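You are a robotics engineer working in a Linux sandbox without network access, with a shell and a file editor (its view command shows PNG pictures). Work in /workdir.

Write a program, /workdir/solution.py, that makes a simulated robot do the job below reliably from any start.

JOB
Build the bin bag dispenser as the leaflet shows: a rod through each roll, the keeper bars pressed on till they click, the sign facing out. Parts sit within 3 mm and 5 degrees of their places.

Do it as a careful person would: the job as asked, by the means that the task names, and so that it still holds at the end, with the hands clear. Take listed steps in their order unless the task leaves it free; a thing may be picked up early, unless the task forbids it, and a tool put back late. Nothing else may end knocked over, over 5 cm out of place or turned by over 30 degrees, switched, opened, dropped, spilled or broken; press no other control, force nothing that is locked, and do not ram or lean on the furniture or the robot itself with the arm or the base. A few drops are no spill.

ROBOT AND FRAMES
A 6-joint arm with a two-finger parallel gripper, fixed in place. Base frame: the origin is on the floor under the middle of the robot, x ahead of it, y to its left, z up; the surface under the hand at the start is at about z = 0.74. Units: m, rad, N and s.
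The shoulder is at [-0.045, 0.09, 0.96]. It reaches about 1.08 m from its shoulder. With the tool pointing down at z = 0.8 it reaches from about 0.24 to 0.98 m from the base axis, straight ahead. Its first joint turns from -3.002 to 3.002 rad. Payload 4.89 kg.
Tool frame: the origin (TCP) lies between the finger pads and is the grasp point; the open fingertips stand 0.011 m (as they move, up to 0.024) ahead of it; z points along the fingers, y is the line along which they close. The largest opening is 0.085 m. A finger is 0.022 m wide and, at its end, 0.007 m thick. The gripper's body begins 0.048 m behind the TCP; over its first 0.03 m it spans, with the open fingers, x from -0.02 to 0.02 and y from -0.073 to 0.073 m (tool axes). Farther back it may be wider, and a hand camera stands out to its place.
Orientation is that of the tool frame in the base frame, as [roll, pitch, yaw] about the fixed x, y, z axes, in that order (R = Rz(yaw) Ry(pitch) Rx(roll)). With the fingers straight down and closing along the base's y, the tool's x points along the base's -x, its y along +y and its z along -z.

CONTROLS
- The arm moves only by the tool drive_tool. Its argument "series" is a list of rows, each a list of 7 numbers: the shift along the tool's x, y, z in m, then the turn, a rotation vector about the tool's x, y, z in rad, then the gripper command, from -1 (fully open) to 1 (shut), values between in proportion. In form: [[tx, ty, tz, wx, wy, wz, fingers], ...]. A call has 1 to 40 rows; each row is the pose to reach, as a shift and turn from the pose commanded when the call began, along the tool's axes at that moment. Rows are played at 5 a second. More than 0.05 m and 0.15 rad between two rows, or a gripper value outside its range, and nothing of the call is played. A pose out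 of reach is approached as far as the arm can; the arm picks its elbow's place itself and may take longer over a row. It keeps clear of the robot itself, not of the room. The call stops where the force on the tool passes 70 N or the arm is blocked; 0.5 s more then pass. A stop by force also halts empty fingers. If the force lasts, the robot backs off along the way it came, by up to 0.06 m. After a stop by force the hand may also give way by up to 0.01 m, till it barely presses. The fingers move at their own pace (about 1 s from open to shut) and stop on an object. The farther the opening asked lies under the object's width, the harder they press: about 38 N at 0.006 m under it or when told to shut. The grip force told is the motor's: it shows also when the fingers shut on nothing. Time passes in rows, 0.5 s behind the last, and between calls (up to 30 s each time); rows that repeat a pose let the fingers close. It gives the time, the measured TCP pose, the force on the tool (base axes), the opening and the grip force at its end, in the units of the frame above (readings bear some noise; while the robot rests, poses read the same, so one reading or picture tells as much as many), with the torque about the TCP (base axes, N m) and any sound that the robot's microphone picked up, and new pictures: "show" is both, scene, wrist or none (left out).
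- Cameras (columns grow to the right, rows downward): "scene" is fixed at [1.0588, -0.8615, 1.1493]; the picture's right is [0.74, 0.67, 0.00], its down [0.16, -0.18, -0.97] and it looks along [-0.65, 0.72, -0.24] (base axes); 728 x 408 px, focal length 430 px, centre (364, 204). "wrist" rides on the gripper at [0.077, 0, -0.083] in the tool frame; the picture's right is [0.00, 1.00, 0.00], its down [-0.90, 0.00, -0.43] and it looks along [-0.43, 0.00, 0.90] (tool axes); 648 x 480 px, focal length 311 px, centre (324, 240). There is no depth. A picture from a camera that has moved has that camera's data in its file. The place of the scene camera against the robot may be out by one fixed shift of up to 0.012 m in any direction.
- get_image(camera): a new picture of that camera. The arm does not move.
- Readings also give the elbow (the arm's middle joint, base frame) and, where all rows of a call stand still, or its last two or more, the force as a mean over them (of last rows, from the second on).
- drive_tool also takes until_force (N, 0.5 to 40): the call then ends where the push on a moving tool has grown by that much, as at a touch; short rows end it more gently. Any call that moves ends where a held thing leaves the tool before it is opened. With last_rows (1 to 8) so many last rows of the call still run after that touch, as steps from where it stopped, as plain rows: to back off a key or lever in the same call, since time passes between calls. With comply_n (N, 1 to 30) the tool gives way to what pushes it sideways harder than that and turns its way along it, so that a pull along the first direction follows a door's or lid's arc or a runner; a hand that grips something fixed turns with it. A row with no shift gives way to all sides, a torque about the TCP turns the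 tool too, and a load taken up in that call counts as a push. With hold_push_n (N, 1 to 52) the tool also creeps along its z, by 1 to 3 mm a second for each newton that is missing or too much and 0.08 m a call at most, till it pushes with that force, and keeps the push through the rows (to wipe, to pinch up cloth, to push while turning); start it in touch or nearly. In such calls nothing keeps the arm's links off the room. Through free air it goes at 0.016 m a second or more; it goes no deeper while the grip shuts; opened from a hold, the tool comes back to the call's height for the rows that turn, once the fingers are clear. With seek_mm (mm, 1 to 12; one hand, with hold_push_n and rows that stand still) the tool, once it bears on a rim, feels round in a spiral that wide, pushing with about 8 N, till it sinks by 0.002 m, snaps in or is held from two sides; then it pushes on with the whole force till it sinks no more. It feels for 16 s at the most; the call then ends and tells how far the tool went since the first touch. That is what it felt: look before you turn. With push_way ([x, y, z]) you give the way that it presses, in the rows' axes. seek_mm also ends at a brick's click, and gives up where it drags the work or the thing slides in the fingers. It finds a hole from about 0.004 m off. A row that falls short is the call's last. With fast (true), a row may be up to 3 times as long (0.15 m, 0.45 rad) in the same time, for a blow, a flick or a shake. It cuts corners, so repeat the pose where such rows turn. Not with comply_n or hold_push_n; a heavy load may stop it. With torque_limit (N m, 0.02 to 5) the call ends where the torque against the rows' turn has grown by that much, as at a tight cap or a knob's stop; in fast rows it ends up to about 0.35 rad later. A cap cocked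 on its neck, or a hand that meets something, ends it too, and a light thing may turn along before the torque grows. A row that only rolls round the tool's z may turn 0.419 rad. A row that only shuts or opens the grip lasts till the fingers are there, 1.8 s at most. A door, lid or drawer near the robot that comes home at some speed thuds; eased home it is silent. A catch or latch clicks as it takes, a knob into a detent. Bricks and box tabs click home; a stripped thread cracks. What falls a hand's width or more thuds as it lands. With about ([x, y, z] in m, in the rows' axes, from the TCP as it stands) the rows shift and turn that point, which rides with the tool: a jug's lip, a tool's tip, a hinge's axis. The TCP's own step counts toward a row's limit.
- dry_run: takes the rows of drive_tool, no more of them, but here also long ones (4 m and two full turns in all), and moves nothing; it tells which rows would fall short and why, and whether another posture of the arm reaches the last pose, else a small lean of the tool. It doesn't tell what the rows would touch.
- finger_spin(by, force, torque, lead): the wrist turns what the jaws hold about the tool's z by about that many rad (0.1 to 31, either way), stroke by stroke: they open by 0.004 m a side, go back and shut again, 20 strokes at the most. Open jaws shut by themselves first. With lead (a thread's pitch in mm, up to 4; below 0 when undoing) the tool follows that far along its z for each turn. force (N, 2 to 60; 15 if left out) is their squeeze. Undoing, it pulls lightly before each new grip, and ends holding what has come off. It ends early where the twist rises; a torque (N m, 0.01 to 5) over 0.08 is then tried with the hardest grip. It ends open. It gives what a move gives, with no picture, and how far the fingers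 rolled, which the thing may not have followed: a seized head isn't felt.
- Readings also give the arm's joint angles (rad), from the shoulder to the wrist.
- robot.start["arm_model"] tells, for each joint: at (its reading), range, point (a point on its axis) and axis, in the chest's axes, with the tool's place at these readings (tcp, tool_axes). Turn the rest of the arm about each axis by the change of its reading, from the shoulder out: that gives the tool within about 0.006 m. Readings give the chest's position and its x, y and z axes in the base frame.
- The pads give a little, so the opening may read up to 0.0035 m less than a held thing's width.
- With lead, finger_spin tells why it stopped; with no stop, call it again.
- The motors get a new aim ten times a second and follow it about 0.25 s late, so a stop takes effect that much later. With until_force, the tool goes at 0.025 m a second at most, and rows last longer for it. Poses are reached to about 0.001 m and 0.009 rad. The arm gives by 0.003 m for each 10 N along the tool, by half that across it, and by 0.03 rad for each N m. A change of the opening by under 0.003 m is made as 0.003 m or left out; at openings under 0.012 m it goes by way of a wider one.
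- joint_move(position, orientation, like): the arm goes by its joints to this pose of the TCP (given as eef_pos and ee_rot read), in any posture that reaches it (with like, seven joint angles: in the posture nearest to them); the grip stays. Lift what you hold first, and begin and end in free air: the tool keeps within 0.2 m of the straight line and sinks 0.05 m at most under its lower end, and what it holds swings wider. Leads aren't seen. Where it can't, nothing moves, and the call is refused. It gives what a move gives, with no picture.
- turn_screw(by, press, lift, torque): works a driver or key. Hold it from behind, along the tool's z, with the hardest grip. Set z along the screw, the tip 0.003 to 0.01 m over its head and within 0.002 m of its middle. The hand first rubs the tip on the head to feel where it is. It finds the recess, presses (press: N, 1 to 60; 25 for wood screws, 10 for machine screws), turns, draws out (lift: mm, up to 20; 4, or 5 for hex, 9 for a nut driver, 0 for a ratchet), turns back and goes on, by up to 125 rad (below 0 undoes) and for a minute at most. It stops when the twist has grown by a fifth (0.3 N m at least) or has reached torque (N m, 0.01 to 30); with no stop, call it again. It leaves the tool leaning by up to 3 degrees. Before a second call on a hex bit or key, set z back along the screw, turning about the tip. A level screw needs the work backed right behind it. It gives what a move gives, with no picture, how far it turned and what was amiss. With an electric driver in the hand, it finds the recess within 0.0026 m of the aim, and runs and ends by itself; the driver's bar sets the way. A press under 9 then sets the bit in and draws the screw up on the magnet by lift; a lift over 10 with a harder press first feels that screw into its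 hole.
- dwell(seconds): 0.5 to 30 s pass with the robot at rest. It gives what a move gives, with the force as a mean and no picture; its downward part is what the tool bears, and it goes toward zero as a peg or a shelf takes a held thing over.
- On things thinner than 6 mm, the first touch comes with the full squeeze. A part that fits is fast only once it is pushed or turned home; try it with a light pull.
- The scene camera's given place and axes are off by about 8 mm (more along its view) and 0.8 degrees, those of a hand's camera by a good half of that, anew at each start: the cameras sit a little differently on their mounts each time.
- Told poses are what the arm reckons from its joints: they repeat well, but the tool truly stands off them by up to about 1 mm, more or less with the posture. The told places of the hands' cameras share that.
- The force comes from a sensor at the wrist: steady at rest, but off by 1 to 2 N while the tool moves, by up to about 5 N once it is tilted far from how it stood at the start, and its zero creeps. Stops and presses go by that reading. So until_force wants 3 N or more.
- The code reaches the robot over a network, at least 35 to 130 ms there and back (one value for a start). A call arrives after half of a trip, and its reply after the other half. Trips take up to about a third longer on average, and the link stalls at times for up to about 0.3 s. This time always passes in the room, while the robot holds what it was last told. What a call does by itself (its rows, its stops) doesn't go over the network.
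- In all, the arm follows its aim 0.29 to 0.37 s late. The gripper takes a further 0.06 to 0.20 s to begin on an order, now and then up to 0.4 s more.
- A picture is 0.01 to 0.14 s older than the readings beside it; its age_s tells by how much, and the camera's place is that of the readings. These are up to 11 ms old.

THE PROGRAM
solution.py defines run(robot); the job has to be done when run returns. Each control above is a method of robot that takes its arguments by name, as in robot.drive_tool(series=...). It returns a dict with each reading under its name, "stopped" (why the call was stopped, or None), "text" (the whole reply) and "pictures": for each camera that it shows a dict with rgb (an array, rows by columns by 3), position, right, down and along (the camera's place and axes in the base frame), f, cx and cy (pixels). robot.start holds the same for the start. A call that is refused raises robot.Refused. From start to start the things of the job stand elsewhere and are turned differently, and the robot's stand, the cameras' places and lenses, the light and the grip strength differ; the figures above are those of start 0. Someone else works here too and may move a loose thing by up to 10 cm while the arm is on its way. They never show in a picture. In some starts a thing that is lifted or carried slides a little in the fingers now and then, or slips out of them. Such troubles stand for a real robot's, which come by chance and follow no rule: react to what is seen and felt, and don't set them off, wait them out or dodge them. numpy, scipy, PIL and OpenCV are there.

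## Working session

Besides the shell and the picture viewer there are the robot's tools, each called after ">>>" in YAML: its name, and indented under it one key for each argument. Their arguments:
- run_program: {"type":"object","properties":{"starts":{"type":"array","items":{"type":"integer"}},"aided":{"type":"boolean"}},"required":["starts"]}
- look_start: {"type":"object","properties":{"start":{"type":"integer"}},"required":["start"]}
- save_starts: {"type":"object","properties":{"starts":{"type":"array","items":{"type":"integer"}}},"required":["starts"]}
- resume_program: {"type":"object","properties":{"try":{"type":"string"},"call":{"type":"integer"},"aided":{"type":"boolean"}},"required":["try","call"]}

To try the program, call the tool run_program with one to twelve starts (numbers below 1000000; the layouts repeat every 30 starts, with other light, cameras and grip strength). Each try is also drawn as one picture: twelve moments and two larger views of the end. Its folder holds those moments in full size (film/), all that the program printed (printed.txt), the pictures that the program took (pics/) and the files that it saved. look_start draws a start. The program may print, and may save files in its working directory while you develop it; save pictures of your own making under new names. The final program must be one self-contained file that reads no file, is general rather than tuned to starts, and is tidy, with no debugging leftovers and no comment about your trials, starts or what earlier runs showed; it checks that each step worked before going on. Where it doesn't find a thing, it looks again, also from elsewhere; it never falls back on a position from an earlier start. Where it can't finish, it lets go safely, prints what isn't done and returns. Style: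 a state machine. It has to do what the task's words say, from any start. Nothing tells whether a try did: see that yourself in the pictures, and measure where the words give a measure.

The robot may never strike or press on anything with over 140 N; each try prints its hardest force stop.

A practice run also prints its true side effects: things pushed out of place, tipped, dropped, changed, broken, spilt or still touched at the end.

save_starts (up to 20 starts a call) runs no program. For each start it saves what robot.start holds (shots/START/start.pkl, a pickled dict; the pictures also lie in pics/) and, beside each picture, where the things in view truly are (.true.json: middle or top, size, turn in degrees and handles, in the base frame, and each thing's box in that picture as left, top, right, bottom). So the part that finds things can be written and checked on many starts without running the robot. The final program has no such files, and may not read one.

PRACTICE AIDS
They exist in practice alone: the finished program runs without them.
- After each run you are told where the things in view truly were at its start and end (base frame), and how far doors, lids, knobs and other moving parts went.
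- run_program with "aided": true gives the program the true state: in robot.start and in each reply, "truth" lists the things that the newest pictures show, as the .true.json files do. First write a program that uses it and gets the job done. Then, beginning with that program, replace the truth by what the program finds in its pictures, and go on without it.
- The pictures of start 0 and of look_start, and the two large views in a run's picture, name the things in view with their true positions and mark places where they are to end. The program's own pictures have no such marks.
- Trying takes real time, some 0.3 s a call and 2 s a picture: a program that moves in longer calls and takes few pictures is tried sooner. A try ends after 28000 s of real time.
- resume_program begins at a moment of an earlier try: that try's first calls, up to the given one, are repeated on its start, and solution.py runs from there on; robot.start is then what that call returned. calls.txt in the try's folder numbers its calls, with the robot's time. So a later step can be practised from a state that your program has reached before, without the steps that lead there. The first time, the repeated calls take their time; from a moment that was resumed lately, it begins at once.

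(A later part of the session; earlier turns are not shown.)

```bash
cd /workdir && cat src/e_bench.py src/f_pilot.py
```

```text
# ---------------------------------------------------------------- the things on the table

ON_TABLE = (0.01, 0.01, 0, 0, 0, 0.1)
IN_SLOT = (0.0003, 0.006, 0, 0, 0.03, 0.003)
SUNK = (0, 0.002, 0.004, 0.04, 0.02, 0)
IN_CRADLE = (0.001, 0.008, 0, 0, 0, 0.01)
IN_REST = (0, 0.008, 0, 0, 0, 0)
CROSSWISE = (0.002, 0, 0.002, 0.02, 0, 0.02)
ASTRAY = (0.004, 0.004, 0.004, 0.05, 0.05, 0.05)
IN_HAND = (0.004, 0.0004, 0.004, 0.004, 0.04, 0.004)
EDGE_ON = (0.0004, 0, 0, 0, 0, 0.004)

STANDING = Pose((0, 0, ROLL_HALF), turn((-math.pi / 2, 0, 0)))


class Bench:
    """What is known of the things on the table."""

    def __init__(self):
        self.table = Part("table", None, local=flat(0, 0, TABLE_Z))
        self.front = None                                   # a pose on the table's front edge, x pointing inwards
        self.astray = Part("heap", None, self.table)       # carries the parts that lie or lean anyhow
        self.hand = Part("hand", None)
        self.base = Part("base", base_shape(), self.table)
        self.rack = Part("plate rack", rack_shape(), self.table)
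        self.rest = Part("rod rest", rest_shape(), self.table)
        self.leaflet = Part("leaflet", leaflet_shape(), self.table)
        self.plates = [Part("side plate", plate_shape(), self.rack, flat(x, 0, RACK_FLOOR), 0.006)
                       for x in (-RACK_PITCH, 0)]
        self.sign = Part("sign", sign_shape(), self.rack, flat(RACK_PITCH, 0, RACK_FLOOR), 0.004)
        self.rods = [Part("rod", rod_shape(), self.rest, flat(x, 0, REST_ROD_Z), 2 * ROD_R)
                     for x in (-REST_PITCH, 0, REST_PITCH)]
        self.rolls = [Part(f"{name} roll", roll_shape(paint), self.table, STANDING, 2 * ROLL_R)
                      for name, paint in (("blue", BLUE), ("green", GREEN), ("black", BLACK))]
        self.keepers = [Part("keeper bar", keeper_shape(), self.table, width=0.016) for _ in range(2)]
        self.parts = [self.base, self.rack, self.rest, self.leaflet, *self.rolls, *self.keepers,
                      *self.plates, self.sign, *self.rods]
        self.done = set()                                   # the parts that are in their places
        for part in self.parts:
            part.lost = part.carrier is self.table

    @property
    def scene(self):
        return [part for part in self.parts if part.known]

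    def inwards(self, points):
        """How far the points are behind the table's front edge; till that is found, in the table's middle."""
        return (self.front.inv() @ points)[..., 0] if self.front else np.full(np.shape(points)[:-1], TABLE_DEPTH / 2)

    def over_edge(self, point):
        """How likely, from 0 to 1, a thing that falls from this point is to end on the floor."""
        return float(np.clip(1 - self.inwards(point) / 0.1, 0, 1))

    def group(self, part):
        """The part and all that it carries."""
        return [part] + [p for p in self.parts if p is not part and p.goes_with(part) and not p.lost]

    def root(self, part):
        """The thing on the table, or in the hand, that carries the part."""
        return part if part.carrier in (self.table, self.astray, self.hand) else self.root(part.carrier)

    def freedom(self, part):
        if part.carrier is self.hand:
            return Freedom(part, EDGE_ON) if part is self.sign else Freedom(part, IN_HAND, self.hand.pose)
        if part.carrier in (self.table, self.astray):
            return Freedom(part, ON_TABLE if part.carrier is self.table else ASTRAY, Pose(part.centre))
        if part.round:
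            return Freedom(part, IN_REST if part in self.rods else IN_CRADLE, upright(part.pose))
        return Freedom(part, IN_SLOT)

    def refine(self, views, part, reaches=NARROW):
        """Fits the part together with what carries it and the loose parts on that."""
        loose = [p for p in self.group(self.root(part)) if not p.threaded and p not in self.done]
        fit(views, self.scene, [self.freedom(p) for p in loose], reaches)

    def confirm(self, views, part):
        """Tells whether the views show the part about where it is thought to be, and if so takes its place from them."""
        if part in self.rods:
            fit(views, self.scene, [Freedom(part, CROSSWISE)])
            return max(evidence(views, self.scene, part).sides, Hunt(views, self.scene, part).merit_of([part.pose])[0]) > 0.35
        group = self.group(self.root(part))
        before = [p.local for p in group]
        for reaches in (NARROW, WIDE):
            self.refine(views, part, reaches)
            if self.borne_out(views, part):
                return True
            for p, local in zip(group, before):
                p.local = local
        return False

    def confirm_held(self, view, part):
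        """The same for the held part, which may have slid and swung between the pads.

        The sign is seen edge on, and so only how it lies between them.
        """
        def refined():
            self.refine([view], part, FINE)
            seen = evidence([view], self.scene, part)
            sound = seen.colour > 0.5 and (seen.sides if part is self.sign else seen.ends) > 0.3
            return sound * (seen.sides + seen.ends), part.local

        before = part.local
        merit, local = refined()
        shifts = np.array(list(product(np.arange(-12, 12.1, 0.5), (-0.4, 0, 0.4), np.arange(-6, 12.1)))) / 1000
        turns = np.outer(np.arange(-12, 13) * 0.015, EYE[1])
        for swing in (0, 0.25, -0.25) if part is not self.sign else ():
            if merit < (1.4 if swing else 1.7):
                part.local = Pose(0.015 * UP, turn((0, swing, 0))) @ before.moved(-0.015 * UP)
                for scale in (1, 0.25):
                    align(view, self.scene, part, self.hand.pose, shifts * scale, turns * scale)
                if (other := refined())[0] > 1.1 * merit:
                    merit, local = other
        part.local = local if merit else before
        return merit > 0

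    def confirm_as_one(self, view, thing):
        """The same for a thing on the table and all on it, taken as one piece."""
        before = thing.local
        for reaches in (NARROW, WIDE):
            fit([view], self.scene, [self.freedom(thing)], reaches)
            seen = evidence([view], self.scene, *self.group(thing), slack=2.0)
            if seen.sides > 0.5 and seen.ends > 0.3:
                return True
            thing.local = before
        return False

    def borne_out(self, views, part):
        """Tells whether the views bear out the part, by itself or, as they may hide it, with the things on it."""
        def sound(*parts):
            seen = evidence(views, self.scene, *parts)
            return seen.sides > 0.45 and seen.ends > 0.3 and seen.colour > 0.5

        return sound(part) or sound(*(p for p in self.group(part) if not p.threaded))

    def gone(self, view):
        """The things on the table that the view shows not to be where they were."""
        scene = self.scene
        colours = {p: view.colours(p, scene) for p in scene if p.carrier in (self.table, self.astray) and p is not self.leaflet}
        return [part for part, values in colours.items() if len(values) > 60 and np.mean(values) < 0.2]

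    def lose(self, part):
        """Notes that a part has to be looked for."""
        if part.carrier is self.hand:
            part.put_on(self.astray, part.pose.moved(UP * (TABLE_Z + 0.03 - part.centre[2])))
            part.tumbled = True
        else:
            part.berths = [(part.carrier, part.local)]
        for rod in self.rods:
            rod.tumbled |= rod.carrier is part
        part.lost = True

    def calibrate(self, views, reaches, fingers=None):
        freedoms = [self.freedom(part) for part in self.scene]
        fit(views, self.scene, [Freedom(self.table, (0, 0, 0.0005, 0, 0, 0))] + freedoms, reaches, True, fingers)

    def merit(self, views, scene, parts, slack=1.3):
        return np.mean([np.prod(evidence(views, scene, p, slack=max(slack, 3.0 * (p in self.rods)))) ** (1 / 3) for p in parts])

    def find(self, views, part, centre, reach, slack=1.3):
        """Searches the views for a thing on the table; tells whether they show it."""
        def has_room():
            return all(part.gap(other, 0.0) >= -0.006 for other in others)

        group, start = self.group(part), part.pose
        others = [p for p in self.scene if p not in group]
        round_about = abs(start.R[2, 1]) > 0.9
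        yaws = [0.0] if round_about else np.radians(np.arange(0, 360, 4))
        best = None, 0.0
        for rank, motion in enumerate(search(views, group, centre, reach, yaws, 16)):
            if rank >= 2 and best[1] > 0.72:
                break
            for way in BOTH_WAYS[:1 + (part is self.base)]:       # the base looks much the same from both ends
                part.pose = turned_round(motion @ start, way)
                if has_room():
                    fit(views, others + group, [self.freedom(part)], WIDE)
                    if has_room() and (merit := self.merit(views, others + group, group, slack)) > best[1]:
                        best = part.pose, merit
        for view in views:
            view.maps.clear()
        part.lost = best[1] < 0.55
        part.pose = start if part.lost else best[0]
        return not part.lost

    def find_again(self, views, part, centre, reach):
        """The same for a lost part, which may be back in a berth or lie anyhow."""
        scene = self.scene
        hunt, best = Hunt(views, scene, part), (0.5, None, part.carrier, part.local)
        for in_berth in self.guesses(hunt, centre, reach):
            merit = hunt.merit_of([part.pose], 0.3 if part.threaded else 0.7)[0]
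            if part not in self.rods:
                merit = 0.75 * self.merit(views, scene + [part], [part]) + 0.25 * merit
            if in_berth or all(part.gap(other, 0.0) > -0.003 for other in scene if other is not part.carrier):
                best = max(best, (merit + 0.06 * in_berth, in_berth, part.carrier, part.local), key=lambda entry: entry[0])
            part.lost = True
        _, in_berth, part.carrier, part.local = best
        part.lost, part.tumbled = in_berth is None, part.tumbled or not in_berth
        for rod in self.group(part)[1:] if part in self.rolls and in_berth is False else ():
            self.lose(rod)
            self.find_again(views, rod, centre, reach)
            rod.lost = False        # a rod that shows nowhere else is still in its roll
        return not part.lost

    def guesses(self, hunt, centre, reach):
        """Puts the hunted part in each of its likely places in turn, and yields whether that is a berth."""
        part, views, scene = hunt.part, hunt.views, self.scene + [hunt.part]
        for carrier, local in [berth for berth in part.berths if berth[0] is not self.table] + [part.home]:
            part.carrier, part.local = carrier, local
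            if not carrier.known or carrier is self.table and not self.find(views, part, centre, reach):
                continue
            if carrier.shape:
                poses = [part.pose @ Pose((0, shift, 0)) for shift in np.arange(-0.12, 0.12, 0.002)]
                part.pose = poses[hunt.merit_of(poses, 0.3).argmax()]
            if part not in self.rods:
                fit(views, scene, [self.freedom(part)], WIDE)
            yield True
        for pose, half_turn in product(hunt.poses(centre, reach, 5), (0, math.pi)[:1 + (part in self.plates)]):
            part.put_on(self.astray, upright(pose) if part.round else pose)
            part.pose = part.flipped(0, half_turn, 0)
            if part not in self.rods:
                fit(views, scene, [Freedom(part, np.multiply(ASTRAY, 3), Pose(part.centre))], WIDE)
            for roll in self.rolls if part in self.rods else ():
                if roll.known and part.gap(roll, 0.0) < -0.005 and abs(part.pose.R[:, 1] @ roll.pose.R[:, 1]) > 0.93:
                    part.put_on(roll)
            yield False


# ---------------------------------------------------------------- getting about

def straddle(frame, along, depth, width, way, lean=0.0, tilt=0.0):
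    """A tool pose across a long part, the fingertips `depth` past a point of the frame's y axis.

    The hand faces along `way` times that axis, leans along it and tilts about it.
    """
    R = frame.R @ turn((0, tilt, 0)) @ hand_axes(way * math.pi / 2, lean)
    return Pose(frame @ (0, along, 0) + R[:, 2] * (depth - tips_ahead(width)), R)


def raised(pose, height):
    """The pose drawn back upwards, in the plane between the fingers."""
    closing = pose.R[:, 1]
    return pose.moved(height * unit(UP - closing * closing[2]))


def cheapest(options, trouble):
    """Of (cost, choice) pairs, the least sum of cost and trouble, with its choice."""
    best = math.inf, None
    for cost, choice in sorted(options, key=lambda option: option[0]):
        if cost >= best[0]:
            break
        best = min(best, (cost + trouble(choice), choice), key=lambda option: option[0])
    return best


class Pilot:
    """Chooses and drives ways for the hand that keep it, and what it holds, clear of the known things."""

    CRUISE = 0.185       # on long ways nothing hangs lower than this over the table

    def __init__(self, robot, bench):
        self.arm, self.bench, self.kinematics = Arm(robot), bench, Kinematics(robot.start)
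        self.camera = Camera(self.arm.picture(), self.arm.pose)
        self.mishaps = []
        self.track()

    def track(self, pose=None):
        """Puts the model of the hand where the hand is, or at a pose that is being weighed."""
        self.bench.hand.pose = pose or self.arm.pose

    def look(self):
        view = View(self.arm.picture(), self.arm.opening, self.camera)
        self.arm.pose = view.told @ self.camera.mount.inv()
        self.track()
        return view

    def room(self, pose, opening, limit, ignore=(), floor=0.0):
        """The clearance of the arm, the hand and its load at this pose, as far as it is under `limit`."""
        hand, radius = self.bench.hand, self.kinematics.LINK_RADIUS
        hand.shape = hand_shape(round(opening * 1000))
        self.track(pose)
        scene = [p for p in self.bench.scene if p not in ignore]
        moving, links = [hand] + [p for p in scene if p.goes_with(hand)], self.kinematics.links(pose)
        corners = np.vstack([p.pose @ p.shape.corners for p in moving])
        lowest = min(links[:, 2].min() - radius, corners[:, 2].min())
        farthest = max(self.bench.inwards(links).max() + radius, self.bench.inwards(corners).max())
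        room = min(limit, lowest - self.bench.table.pose.p[2] - floor, TABLE_DEPTH - farthest)
        for thing in scene:
            if room > -0.002 and thing not in moving:
                give = ROLL_SAG if thing.round and thing.carrier is self.bench.base else 0.0     # a hung roll swings
                room = min(room, thing.shape.gap(thing.pose.inv() @ links, room + radius) - radius,
                           *(p.gap(thing, room) + give for p in moving))
        self.track()
        return room

    def trouble(self, poses, opening, ignore=()):
        """How awkward these poses are: 0 where they are roomy and easy to reach, infinite where they cannot be."""
        spare = min(self.kinematics.spare(pose) for pose in poses)
        room = 0.008
        for pose in poses:
            if spare < 0 or (room := self.room(pose, opening, room, ignore)) < -0.001:
                return math.inf
        return 2 * max(0.0, 1 - spare / 0.025) + 5 * (1 - room / 0.008) ** 2 + 4 * self.warnings(poses)

    def warnings(self, poses):
        """How often the hand has met something unforeseen on its way to poses like these."""
        return sum(any(np.less(distances(pose, mishap), (0.04, 0.2)).all() for pose in poses) for mishap in self.mishaps)

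    def route(self, goal, opening):
        """Poses along the first clear way to the goal: the direct one if it is near, else up, across and down."""
        here, kin = self.arm.aim, self.kinematics
        spare = min(0.0, kin.spare(here), kin.spare(goal)) - 0.004
        rises = [None] * int(distances(here, goal)[0] < 0.2) + [0.2, 0.24, 0.29, 0.35, 0.42]
        for margin, shortcut, rise in product((0.01, 0.002), (0.0, 0.05), rises):
            tight = [min(margin, self.room(pose, opening, 0.02) - 0.002) for pose in (here, goal)]
            if rise is None:
                legs = [(kin.sweep(here, goal), min(tight), 0.0)]
            else:
                tops = [max(p.p[2], TABLE_Z + rise) for p in (here, goal)]
                up, down = ([kin.drawn_in(p.at_height(z)) for z in (min(p.p[2] + 0.05, top), top)]
                            for p, top in zip((here, goal), tops))
                legs = [(straight(here, up[0]), tight[0], 0.0), (straight(*up), tight[0], 0.0),
                        (kin.sweep(up[1], down[1], shortcut), margin + 0.002, self.CRUISE - 0.012),
                        (straight(down[1], down[0]), tight[1], 0.0), (straight(down[0], goal), tight[1], 0.0)]
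            if all(kin.spare(pose) > spare and self.room(pose, opening, need, floor=floor) >= need - 1e-9
                   for way, need, floor in legs for pose in steps(way, 0.02)):
                return [pose for way, _, _ in legs if sum(distances(way(0), way(1))) > 1e-4 for pose in steps(way)]
        return None

    def travel(self, goal, opening=None):
        """Goes to a pose in free air, changing the opening of an empty hand on the way."""
        if opening is not None:
            self.arm.asked = opening
        route = self.route(goal, max(self.arm.opening, self.arm.asked))
        if route is None:
            raise Setback("there is no clear way for the hand")
        if not self.arm.follow(route or [goal]):
            self.mishaps.append(goal)
            raise Setback("the arm was held up on its way")
        self.track()

    def aimed_at(self, point, distance, heading, lean):
        """The tool pose that shows the point in the part of the picture that the fingers leave free."""
        R = hand_axes(heading, lean)
        eye = point - distance * R @ self.camera.mount.R @ unit((0, -0.3, 1))
        return Pose(eye - R @ self.camera.mount.p, R)

    def ring(self, point, distance):
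        """Up to four poses that show a point from different sides."""
        def clear(pose):
            return self.kinematics.spare(pose) > 0.005 and self.room(pose, Arm.FULL_OPENING, 0.03) > 0.025

        poses = []
        for swing in (-1.5, 0.0, 1.5, math.pi):
            slants = ((heading_of(point) + swing, 0.35), (heading_of(point) + swing + math.pi, -0.65),
                      (heading_of(point) + swing, 0.1), (heading_of(point) + swing + math.pi, -0.4))
            choices = (self.kinematics.drawn_in(self.aimed_at(point, distance, *slant)) for slant in slants)
            poses.append(next(filter(clear, choices), None))
        return [pose for pose in poses if pose]

    def viewpoints(self, part, distance, heading, side=None):
        """Poses from which the part can be seen, the best first.

        `heading` is the way to face if possible, and `side` a direction from the part in which the eye should be.
        """
        opening = self.arm.opening if self.load else Arm.FULL_OPENING
        clear, ranked = self.camera.beside_hand(opening), []
        points = part.pose @ part.shape.probes[::max(1, len(part.shape.probes) // 60)]
        slants = [(1, lean) for lean in (-0.75, -0.15, 0.05, 0.25, 0.45)]
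        if side is not None:
            slants += product((1, 0.75), (-1.0, -0.55, 0.7))
        for swing, (share, lean) in product(np.radians(np.arange(-180, 180, 30)), slants):
            pose = self.aimed_at(part.centre, share * distance, heading + swing, lean)
            eye = pose @ self.camera.mount @ self.camera.error
            if self.kinematics.spare(pose) < 0.01 or self.room(pose, opening, 0.03) < 0.025:
                continue
            lengths = np.linalg.norm(points - eye.p, axis=1)
            self.track(pose)
            hidden = cast([p for p in self.bench.scene if not p.goes_with(part)], eye.p,
                          (points - eye.p) / lengths[:, None])[0] < lengths - 0.02
            self.track()
            seen = View.sample(clear, self.camera.project(eye.inv() @ points)[0][None])[0] * ~hidden
            merit = 4 * seen.mean() - 0.4 * abs(swing) - abs(lean + 0.1) + share - 4 * self.warnings([pose])
            if self.load:
                merit -= 3 * self.bench.over_edge(pose @ self.load.local @ self.load.shape.middle)
            if side is not None:
                merit += 10 * min(0.5, unit(eye.p - part.centre) @ side)
            ranked.append((merit, heading + swing, pose))
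        chosen = []
        for _, facing, pose in sorted(ranked, key=lambda entry: -entry[0]):
            if all(abs(wrap(facing - other)) > 1.0 for other, _ in chosen):
                chosen.append((facing, pose))
        return [pose for _, pose in chosen]

    def tour(self, poses):
        """Goes to each of the poses to which there is a way, an empty hand wide open, and yields there."""
        for pose in poses:
            if self.route(pose, self.arm.opening if self.load else Arm.FULL_OPENING) is not None:
                self.travel(pose, None if self.load else Arm.FULL_OPENING)
                yield pose

    @property
    def load(self):
        return next((part for part in self.bench.parts if part.carrier is self.bench.hand), None)

    @property
    def heading(self):
        return heading_of(-self.arm.pose.R[:, 0])
```

```bash
cd /workdir && sed -n 1,60p src/b_shapes.py && cat dev/rp.py && cat dev/stat.py | head -40
```

```text
# ---------------------------------------------------------------- what the parts look like

NOTHING, PALE, SLATE, WOOD, ORANGE, STEEL, WHITE, BLUE, GREEN, BLACK, BORE, BOARD, PRINT = range(13)

# Typical colour of each paint, with the table's grey at 1.
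COLOURS = np.array([[1.0, 1.0, 1.0], [1.0, 1.0, 1.0], [0.42, 0.48, 0.55], [0.80, 0.55, 0.28],
                    [1.30, 0.62, 0.28], [1.05, 1.05, 1.05], [1.35, 1.35, 1.30], [0.20, 0.50, 1.00],
                    [0.32, 0.78, 0.30], [0.16, 0.16, 0.17], [0.15, 0.09, 0.05], [1.45, 1.45, 1.42],
                    [1.0, 1.0, 1.0]])

# The bands (from, to, softness) of lightness, redness and blueness in which each paint shows.
GREY = (-0.12, 0.14, 0.08), (-0.22, 0.15, 0.1)
BANDS = {PALE: ((0.6, 9, 0.15), *GREY),
         WHITE: ((0.7, 9, 0.2), *GREY),
         BOARD: ((1.12, 9, 0.2), *GREY),
         STEEL: ((-1, 9, 0.1), *GREY),
         SLATE: ((0.04, 0.78, 0.1), (-0.4, 0.03, 0.08), (-0.05, 0.38, 0.08)),
         WOOD: ((0.08, 1.3, 0.05), (0.17, 0.6, 0.08), (-1.2, -0.22, 0.1)),
         ORANGE: ((0.25, 9, 0.1), (0.52, 9, 0.14), (-9, -0.2, 0.1)),
         BLUE: ((-1, 9, 0.1), (-9, -0.2, 0.1), (0.32, 9, 0.12)),
         GREEN: ((-1, 9, 0.1), (-9, -0.25, 0.1), (-9, -0.2, 0.1)),
         BLACK: ((-1, 0.5, 0.15), (-0.15, 0.18, 0.1), (-0.2, 0.2, 0.1)),
         BORE: ((-1, 0.45, 0.15), (-0.1, 9, 0.1))}
PLAIN_SLATE = (0.04, 1.1, 0.1), (-0.25, -0.035, 0.03), (0.0, 0.2, 0.04)

# How far the edges of each paint are told by tint alone, and not by lightness.
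BY_TINT = np.array([{WOOD: 0.6, ORANGE: 0.95}.get(paint, 0.3) for paint in range(len(COLOURS))])

TABLE_Z = 0.74
TABLE_DEPTH = 0.595      # from its front edge to the wall
FLOOR = 0.008            # thickness of the base
CHANNEL_X = 0.095        # the side plates stand this far from the base's middle
CHANNEL_TOP = 0.024
SIGN_SLOT_Y = -0.124
SIGN_SLOT_TOP = 0.018
PLATE_H = 0.066
NOTCH_PITCH = 0.072
NOTCH_FLOOR = 0.042
SIGN_H, SIGN_HALF = 0.036, 0.075
KEEPER_H = 0.0165
KEEPER_SKIRT = 0.008     # how far a keeper bar sinks over its plate
ROD_R, ROD_HALF = 0.006, 0.118
ROLL_R, ROLL_HALF, BORE_R = 0.0256, 0.082, 0.0105
RACK_FLOOR, RACK_PITCH, RIB_TOP = 0.006, 0.045, 0.020
CRADLE_Z = 0.0418        # height of the axis of a roll that lies between two ribs of the rack
REST_PITCH, REST_ROD_Z = 0.040, 0.020
ROD_Z = FLOOR + NOTCH_FLOOR + ROD_R
ROLL_SAG = BORE_R - ROD_R


class Solid:
    """A convex outline (anticlockwise, in the two axes after `axis`) drawn out along `axis`, and scaled at its ends."""

    def __init__(self, outline, axis, lo, hi, paint, scales=(1, 1)):
        low, high = (np.roll(np.column_stack([np.full(len(outline), float(end)), np.multiply(outline, scale)]), axis, 1)
                     for end, scale in zip((lo, hi), scales))
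        normals, along = np.cross(np.roll(low, -1, axis=0) - low, high - low), EYE[axis]
        normals /= np.linalg.norm(normals, axis=1, keepdims=True)
        self.paint = paint
"""offline: restore a Job at a snapshot of a run"""
import glob
exec(open('dev/lib.py').read())
_s=open('dev/spy.py').read(); exec(_s[:_s.index('RESUME=None')])
def rundir(r):
    a=str(r).split('_'); return glob.glob(f'runs/{int(a[0]):03d}_start'+(a[1] if len(a)>1 else '*'))[0]
def dec(l):
    l=dict(l)
    if l.get('pictures'): l['pictures']={c:dict(p,rgb=cv2.imdecode(p['rgb'],1)) if np.ndim(p['rgb'])<3 else p for c,p in l['pictures'].items()}
    return l
class Stop(Exception): pass
class Fake:
    class Refused(Exception): pass
    def __init__(s,rec,n=0): s.rec=rec; s.start=dec(rec[0][2]); s.n=n; s.live=False
    def __getattr__(s,name):
        def call(**kw):
            if not s.live or s.n+1>=len(s.rec) or s.rec[s.n+1][0]!=name: raise Stop((s.n,name))
            s.n+=1; return dec(s.rec[s.n][2])
        return call
class Run:
    def __init__(s,r): s.dir=rundir(r); s.rec,s.models=pickle.load(open(s.dir+'/rec.pkl','rb'))
    def snap(s,n,tag=''):
        c=[m for m in s.models if m[0]<=n and tag in m[1]]
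        return c[-1]
    def job(s,n,tag=''):
        m=s.snap(n,tag); f=Fake(s.rec,n); j=Job(f); load_state(j,m[2])
        k=n
        while 'eef_pos' not in s.rec[k][2]: k-=1
        j.arm.read(dec(s.rec[k][2]))
        if s.rec[n][2].get('pictures'): j.arm.pose=told_pose(s.rec[n][2]['pictures']['wrist'])@j.pilot.camera.mount.inv()
        j.arm.aim=j.arm.pose; j.pilot.track(); return j
    def view(s,n,j):
        k=n
        while 'opening' not in s.rec[k][2]: k-=1
        return View(dec(s.rec[n][2])['pictures']['wrist'],s.rec[k][2]['opening'],j.pilot.camera)
    def show(s,ns,scale=1,tag='',crop=None):
        ims=[]
        for n in ns:
            j=s.job(n,tag); im=draw(s.view(n,j),j.bench.scene,scale=scale)
            if crop: im=im[crop[1]*scale:crop[3]*scale,crop[0]*scale:crop[2]*scale].copy()
            cv2.putText(im,str(n),(5,18),0,0.6,(0,255,255),2); ims.append(im)
        return ims
def save(ims,cols=2,path='v/a.png'):
    while len(ims)%cols and len(ims)>cols: ims=ims+[ims[0]*0]
    cv2.imwrite(path,np.vstack([np.hstack(ims[i:i+cols]) for i in range(0,len(ims),cols)]))
if __name__=='__main__' and len(sys.argv)>2 and sys.argv[0].endswith('rp.py'):
    save(Run(sys.argv[1]).show([int(a) for a in sys.argv[2:]],scale=2 if len(sys.argv)==3 else 1))
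"""dev/stat.py RUN.. : error statistics from logs"""
import sys,re,glob,numpy as np
E={}
for r in sys.argv[1:]:
    for f in sorted(glob.glob(f'/workdir/runs/{int(r):03d}_start*/log.txt')):
        for l in open(f):
            m=re.match(r'\s+(seen|one|load)#(\d+) ([a-z ]+?) (True|\d).*err \[(.*)\]',l)
            if m: E.setdefault((m[1],m[3].split()[-1]),[]).append([float(x) for x in m[5].split(',')])
            m=re.match(r'\s+glint#\d+ (\S+) at.*err \[(.*)\]',l)
            if m: E.setdefault(('glint','none' if m[1]=='None' else 'ok'),[]).append([0,float(m[2].split(',')[1])+(0 if m[1]=='None' else float(m[1])),0])
for k,v in sorted(E.items()): v=np.array(v); print(k,len(v),'mean',v.mean(0).round(1),'sd',v.std(0).round(1),'p95',np.percentile(abs(v),95,axis=0).round(1),'max',abs(v).max(0).round(1))
```

```bash
cd /workdir && cat src/d_arm.py && cat dev/spy.py
```

```text
# ---------------------------------------------------------------- the arm

class Setback(Exception):
    """A step did not work as it should."""


class Kinematics:
    """The arm in its elbow-up posture: what it reaches, and where its links are then."""

    UPPER, FORE, SIDE, WRIST, TOOL = 0.425, 0.392, 0.134, 0.1, 0.242
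    LINK_RADIUS = 0.06
    MAST = (-0.17, -0.16)
    ROLL_LIMIT = 2.99

    def __init__(self, start):
        self.origin = vec(*start["chest position"]) + (0.06, 0.0, 0.0)

    def solve(self, pose):
        """Returns the last joint's angle, the reach to spare and the joints from the elbow on."""
        z = pose.R[:, 2]
        wrist = pose.p - self.TOOL * z - self.origin
        swing = heading_of(wrist) - math.asin(min(1.0, self.SIDE / max(math.hypot(*wrist[:2]), 1e-6)))
        out, side = level(swing), level(swing + math.pi / 2)
        link = unit(np.cross(z, side))
        roll = math.atan2(np.cross(-link, pose.R[:, 0]) @ z, -link @ pose.R[:, 0])
        fore_end = wrist - self.WRIST * link - self.SIDE * side
        reach = np.linalg.norm(fore_end)
        lift = math.atan2(fore_end[2], fore_end @ out) + math.acos(
            min(1.0, (reach ** 2 + self.UPPER ** 2 - self.FORE ** 2) / (2 * reach * self.UPPER)))
        elbow = self.UPPER * (out * math.cos(lift) + UP * math.sin(lift))
        camera = pose.p + 0.08 * pose.R[:, 0] - 0.1 * z
        spare = min(self.UPPER + self.FORE - 0.006 - reach, reach - 0.17, fore_end @ out - 0.08,
                    0.85 - abs(z @ side), (self.ROLL_LIMIT - abs(roll)) / 8,
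                    *(math.dist(point[:2], self.MAST) - 0.13 for point in (elbow, elbow + self.SIDE * side)),
                    *(math.dist(point[:2], self.origin[:2]) - 0.23 for point in (pose.p, camera)))
        joints = [elbow, fore_end, wrist - self.WRIST * link, wrist, wrist + 0.06 * z]
        return roll, spare, np.array(joints) + self.origin

    def spare(self, pose):
        return self.solve(pose)[1]

    def links(self, pose):
        joints = self.solve(pose)[2]
        return np.linspace(joints[:-1], joints[1:], 9).reshape(-1, 3)

    def with_roll(self, p, z, roll):
        """The pose at `p` that points along `z` with the last joint at `roll`."""
        x = unit(np.cross(level(heading_of(p) + math.pi / 2), z) + 1e-9)
        pose = Pose(p, np.column_stack([x, np.cross(z, x), z]))
        return pose @ Pose(R=turn(UP * (roll - self.solve(pose)[0])))

    def drawn_in(self, pose):
        """The pose shifted level, towards the middle of the arm's range, till the arm reaches it with ease."""
        wrist = pose.p - self.TOOL * pose.R[:, 2] - self.origin
        way = level(heading_of(wrist)) * np.sign(0.5 - math.hypot(*wrist[:2]))
        roll = np.clip(self.solve(pose)[0], 0.06 - self.ROLL_LIMIT, self.ROLL_LIMIT - 0.06)
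        for distance in np.arange(0, 0.3, 0.01):
            drawn = self.with_roll(pose.p + way * distance, pose.R[:, 2], roll) if distance else pose
            if self.spare(drawn) > 0.006:
                return drawn
        return pose

    def sweep(self, a, b, shortcut=0.0):
        """A way from a to b that swings round the arm's foot and turns the last joint within its range.

        Halfway, it is nearer to the foot by `shortcut`.
        """
        def polar(pose):
            wrist = pose.p - self.TOOL * pose.R[:, 2] - self.origin
            azimuth = heading_of(wrist)
            return np.r_[azimuth, math.hypot(*wrist[:2]), pose.p[2], self.solve(pose)[0],
                         turn(-UP * azimuth) @ pose.R[:, 2]]

        first, last = polar(a), polar(b)

        def way(s):
            azimuth, radius, height, roll, *z = first + s * (last - first)
            z = turn(UP * azimuth) @ unit(z)
            wrist = self.origin + level(azimuth) * (radius - shortcut * math.sin(math.pi * s))
            return self.with_roll(np.r_[(wrist + self.TOOL * z)[:2], height], z, roll)

        return way


def straight(a, b):
    swing = rotvec_of(a.R.T @ b.R)
    return lambda s: Pose(a.p + s * (b.p - a.p), a.R @ turn(s * swing))


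def distances(a, b):
    return np.linalg.norm(b.p - a.p), np.linalg.norm(rotvec_of(a.R.T @ b.R))


def steps(way, length=0.04):
    """Poses along a way, after its start, near enough to each other to be rows."""
    count = 1
    while True:
        poses = [way(k / count) for k in range(count + 1)]
        excess = (np.array([distances(a, b) for a, b in zip(poses, poses[1:])]) / (length, 0.14)).max()
        if excess <= 1 or count > 200:
            return poses[1:]
        count = math.ceil(count * min(excess, 8))


class Arm:
    """Drives the tool through poses given in the base frame; `aim` is the pose that was last commanded."""

    FULL_OPENING = 0.085

    def __init__(self, robot):
        self.robot, self.sounds = robot, []
        self.read(robot.start)
        self.aim, self.asked = self.pose, self.opening

    def read(self, reading):
        self.reading = reading
        self.pose = Pose(reading["eef_pos"], Rotation.from_euler("xyz", reading["ee_rot"]).as_matrix())
        if reading.get("heard"):
            self.sounds.append(str(reading["heard"]))

    @property
    def opening(self):
        return self.reading["opening"]

    @property
    def force(self):
        return vec(*self.reading["ft_force"])

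    def picture(self):
        return (self.reading.get("pictures") or {}).get("wrist") or \
            self.robot.get_image(camera="wrist")["pictures"]["wrist"]

    def play(self, poses, **options):
        """One call; tells whether all of its rows were played."""
        fingers = float(np.clip(1 - 2 * self.asked / self.FULL_OPENING, -1, 1))
        rows = [[*q.p.tolist(), *rotvec_of(q.R).tolist(), fingers] for q in (self.aim.inv() @ p for p in poses)]
        held = self.opening if self.asked == 0 and self.reading["gripper_force"] > 10 else 0.0
        try:
            self.read(self.robot.drive_tool(series=rows, **options))
        except self.robot.Refused as refusal:
            raise Setback(f"a move was refused ({refusal})") from refusal
        arrived = not self.reading["stopped"] and not any(key.startswith("out of reach") for key in self.reading)
        if arrived:
            self.aim = straight(poses[-1], self.pose)(0.25 if np.linalg.norm(self.force) < 3 else 0.0)
        else:
            line = [straight(a, b)(s) for a, b in zip([self.aim] + poses, poses) for s in np.linspace(0, 1, 21)]
            self.aim = min(line, key=lambda pose: np.dot(distances(pose, self.pose), (1, 0.05)))
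            if distances(self.aim, self.pose)[0] > 0.005:
                self.aim = self.pose
        if held > 0.002 and self.opening < 0.4 * held:
            raise Setback("the part has slipped out of the fingers")
        return arrived

    def grip(self, opening):
        self.asked = opening
        self.play([self.aim])

    def follow(self, poses, rest=2, **options):
        poses = [row for a, b in zip([self.aim] + poses, poses) for row in steps(straight(a, b), 0.045)] + poses[-1:] * rest
        return all(self.play(poses[first:first + 40], **options) for first in range(0, len(poses), 40))

    def move(self, goal, length=0.02, **options):
        if not self.follow(steps(straight(self.aim, goal), length), **options):
            raise Setback("the arm was held up on its way")

    def feel(self, goal, force, length=0.004):
        """Goes slowly towards the pose; tells whether it got there without meeting that force."""
        return self.follow(steps(straight(self.aim, goal), length), rest=0, until_force=force)


# ================================================================ development spy (not part of the program)
import pickle, sys, time, traceback
_NAMES={'base':'dispenser base','leaflet':'dispenser leaflet','sign':'colour sign','blue roll':'blue bag roll','green roll':'green bag roll','black roll':'black bag roll'}
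class Spy:
    def __init__(s,robot):
        s.r=robot; s.start=robot.start; s.Refused=robot.Refused; s.n=0; s.rec=[]; s.out=open('log.txt','w'); s.truth=robot.start.get('truth') or []; s.t=0; s.pics=0; s.models=[]; s.job=[]; s.plan=None; s.left=None
        s.keep('start',{},robot.start)
    def keep(s,name,kw,l):
        m={k:v for k,v in l.items() if k not in('pictures','text')}
        if l.get('pictures'):
            m['pictures']={c:dict(p,rgb=cv2.imencode('.png',np.asarray(p['rgb']))[1]) for c,p in l['pictures'].items() if c=='wrist'}; s.truth=l.get('truth') or []; s.pics+=1
        s.rec.append((name,kw,m))
    def drop(s,kw):
        j=s.job[0] if s.job else None; p=j and j.pilot.load; rows=kw['series']
        if not p: s.left=None
        if not p or not DROPS or 'until_force' in kw or j.arm.asked: return False
        key=p.name.split()[-1]+('+rod' if len(j.bench.group(p))>1 else '')
        if s.plan is None:
            s.rng=np.random.default_rng(int(abs(s.start['eef_pos'][0])*1e4)+DROPS[0]); s.plan=list(DROPS[1])
        if key not in s.plan: return False
        if s.left is None: s.left=int(s.rng.integers(*(DROPS[2] if len(DROPS)>2 else (8,24))))
        if s.left>=len(rows): s.left-=len(rows); return False
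        s.plan.remove(key); k=max(s.left,1); s.left=None
        l=s.r.drive_tool(series=rows[:k]); s.n+=1; s.keep('drive_tool',dict(series=rows[:k]),l)
        for g in (1-2*(l['opening']+0.012)/0.085,1):
            kw2=dict(series=[[0,0,0,0,0,0,float(max(g,-1))]]); l=s.r.drive_tool(**kw2); s.n+=1; s.keep('drive_tool',kw2,l)
        s.say(f"    .{s.n} DROP {key} row {k}/{len(rows)} {l['eef_pos']} o={l['opening']}"); s.dropped=dict(l,stopped='dropped'); return True
    def say(s,*a): print(*a,file=s.out); s.out.flush()
    def __getattr__(s,name):
        def call(**kw):
            if name=='drive_tool' and s.drop(kw): return s.dropped
            l=getattr(s.r,name)(**kw); s.n+=1; s.keep(name,kw,l); s.t=l.get('t',s.t)
            if name=='drive_tool':
                odd=[k[:12]+':'+str(v)[:70] for k,v in l.items() if k.startswith(('out of','heard'))]+(['STOP '+l['stopped'][:60]] if l['stopped'] else [])
                s.say(f"    .{s.n} t={l['t']} {len(kw['series'])}r {kw.get('until_force','')} {l['eef_pos']} F{l['ft_force']} o={l['opening']}",*odd)
            return l
        return call
    def error(s,part):
        ts=[t for t in s.truth if t['name']==_NAMES.get(part.name,part.name)]
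        if not ts: return ''
        c=part.pose@(0,0.0965,0.1325) if part.name=='leaflet' else part.centre
        t=min(ts,key=lambda t:np.linalg.norm(c-t['centre']))
        return 'err %s tilt %s'%((part.pose.R.T@(c-t['centre'])*1000).round(1).tolist(),t['tilt'])
def dump_state(j):
    b=j.bench; cam=j.pilot.camera; al=[b.table,b.hand]+b.parts+[b.astray]
    return dict(parts=[(p.local.p.tolist(),p.local.R.tolist(),al.index(p.carrier) if p.carrier else None,p.lost) for p in al],tumbled=[p.tumbled for p in al],
        cam=(cam.error.p.tolist(),cam.error.R.tolist(),None if cam.grey is None else cam.grey.tolist(),cam.mask_margin),done=[al.index(p) for p in j.done],surveyed=j.surveyed,berths=[[(al.index(c),q.p.tolist(),q.R.tolist()) for c,q in p.berths] for p in al],asked=j.arm.asked,front=b.front and (b.front.p.tolist(),b.front.R.tolist()))
def load_state(j,s):
    b=j.bench; cam=j.pilot.camera; al=[b.table,b.hand]+b.parts+[b.astray]
    for p,(q,R,c,lost) in zip(al,s['parts']): p.local=Pose(q,R); p.carrier=None if c is None else al[c]; p.lost=lost
    for p,bs in zip(al,s.get('berths',[])): p.berths=[(al[c],Pose(q,R)) for c,q,R in bs]
    for p,t in zip(al,s.get('tumbled',[])): p.tumbled=t
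    cam.error=Pose(*s['cam'][:2]); cam.grey=np.float32(s['cam'][2]); cam.mask_margin=s['cam'][3]; j.done.clear(); j.done.update(al[i] for i in s['done']); j.surveyed=s['surveyed']; j.arm.asked=s['asked']; b.front=s.get('front') and Pose(*s['front'])
def verdict(spy):
    try:
        ts=spy.r.get_image(camera='scene')['truth']; b=next(t for t in ts if t['name']=='dispenser base'); F=flat(*b['centre'][:2],0,math.radians(b['yaw']))@Pose((0,0.01,0)); out=[]
        want={'side plate':[(x,0,.781) for x in(-.095,.095)],'keeper bar':[(x,0,.815) for x in(-.095,.095)],'rod':[(0,y,.796) for y in(-.072,0,.072)],'colour sign':[(0,-.124,.766)],'blue bag roll':[(0,.072,.792)],'green bag roll':[(0,0,.792)],'black bag roll':[(0,-.072,.792)]}
        for t in ts:
            if t['name'] in want: e=min((F.inv()@np.array(t['centre'])-w for w in want[t['name']]),key=np.linalg.norm)*1000; out.append('%s %.1f'%(t['name'].split()[0],np.linalg.norm(e))+('(%.1f)'%e[0] if t['name'][-3:] in('rod','oll') else ''))
        spy.say('VERDICT',len(out),', '.join(out))
    except Exception as e: spy.say('VERDICT ?',e)
RESUME=None
_run=run
def run(robot):
    spy=Spy(robot); job=spy.job
    def snap(tag):
        b=job[0].bench; cam=job[0].pilot.camera
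        spy.models.append((spy.n,tag,dump_state(job[0])))
    def wrap_(cls,name,show):
        f=getattr(cls,name)
        def g(self,*a,**k):
            r=f(self,*a,**k); show(self,r,*a,**k); return r
        setattr(cls,name,g)
    def ev(b,views,p): return '%d/%d/%d'%tuple(100*np.array(evidence(views,b.scene,p))[:3])
    def on_borne(b,r,views,p,*a): spy.say(f'  seen#{spy.n}',p.name,bool(r),ev(b,views,p),spy.error(p)); snap('seen '+p.name)
    def on_one(b,r,v,p): spy.say(f'  one#{spy.n}',p.name,bool(r),np.round(evidence([v],b.scene,*b.group(p)),2).tolist(),spy.error(p)); snap('one '+p.name)
    def on_find(b,r,views,p,*a,**k): spy.say(f'  find#{spy.n}',p.name,r,ev(b,views,p) if r else '',p.centre.round(3)); snap('find '+p.name)
    def on_cal(b,r,views,*a,**k): c=views[0].camera.error; spy.say('  cal',(c.p*1000).round(1),(rotvec_of(c.R)*1000).round(1),b.table.pose.p[2].round(4)); snap('cal')
    wrap_(Bench,'borne_out',on_borne); wrap_(Bench,'confirm_as_one',on_one); wrap_(Bench,'find',on_find); wrap_(Bench,'calibrate',on_cal)
    wrap_(Bench,'find_again',lambda b,r,v,p,*a: (spy.say(f'  fallen#{spy.n}',p.name,r,p.carrier.name,p.centre.round(3),p.pose.R[2].round(2),spy.error(p)),snap('fallen')))
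    wrap_(View,'blue_field',lambda v,r,*a: spy.say('  blue %.2f'%r)); wrap_(View,'groove',lambda v,r,*a: r and spy.say('  groove %.2f'%r))
    wrap_(Job,'push_rod',lambda j,r,rod,c: (spy.say(f'  pushrod#{spy.n}',r,'at %.1f'%(rod.local.p[1]*1000)),snap('rod')))
    wrap_(Job,'choose_grip',lambda j,r,p,*a: spy.say('  grip',p.name,(p.pose.inv()@r.pose).p.round(3),r.pose.R[:,2].round(2),'cpu %.0f'%time.process_time()))
    wrap_(Job,'hook_in',lambda j,r,*a: spy.say('  hook',r,(j.bench.sign.local@j.bench.sign.shape.middle*1000).round(1)))
    wrap_(Job,'pushed_along',lambda j,r,*a: spy.say('  pushed',r))
    wrap_(Bench,'gone',lambda b,r,v: r and spy.say('  gone',[p.name for p in r]))
    wrap_(Job,'next_state',lambda j,r: (spy.say('==',r.name,spy.n,'t',spy.t,'cpu %.0f'%time.process_time()),snap('== '+r.name)))
    wrap_(Job,'seated',lambda j,r,p: (spy.say('  seated',r,(p.local.p*1000).round(1),spy.error(p)),snap('seated')))
    def on_load(j,r,v):
        p=j.pilot.load; spy.say(f'  load#{spy.n}',p.name,ev(j.bench,[v],p),(p.local@p.shape.middle*1000).round(1).tolist(),'pitch %.1f'%math.degrees(math.asin(p.local.R[2,1])),'slope %.1f'%math.degrees(math.asin(p.pose.R[2,1])),spy.error(p)); snap('load')
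    wrap_(Job,'measure_load',on_load)
    init=Job.__init__
    def init2(self,r):
        job.append(self); init(self,r)
        if ONLY and not ONLY(self,self.bench.sign): self.done.add(self.bench.sign)
        if RESUME: load_state(self,RESUME); self.pilot.track()
    Job.__init__=init2
    si=Setback.__init__
    def si2(self,*a): spy.say('!!',*a); snap('setback'); si(self,*a)
    Setback.__init__=si2
    if ONLY:
        fo=Job.first_open
        Job.first_open=lambda j,parts: fo(j,[p for p in parts if ONLY(j,p)])
    try: _run(spy)
    except BaseException:
        spy.say(traceback.format_exc()); print(traceback.format_exc()[-600:])
    finally:
        verdict(spy)
        pickle.dump((spy.rec,spy.models),open('rec.pkl','wb'))
DROPS=None; ONLY=None
```

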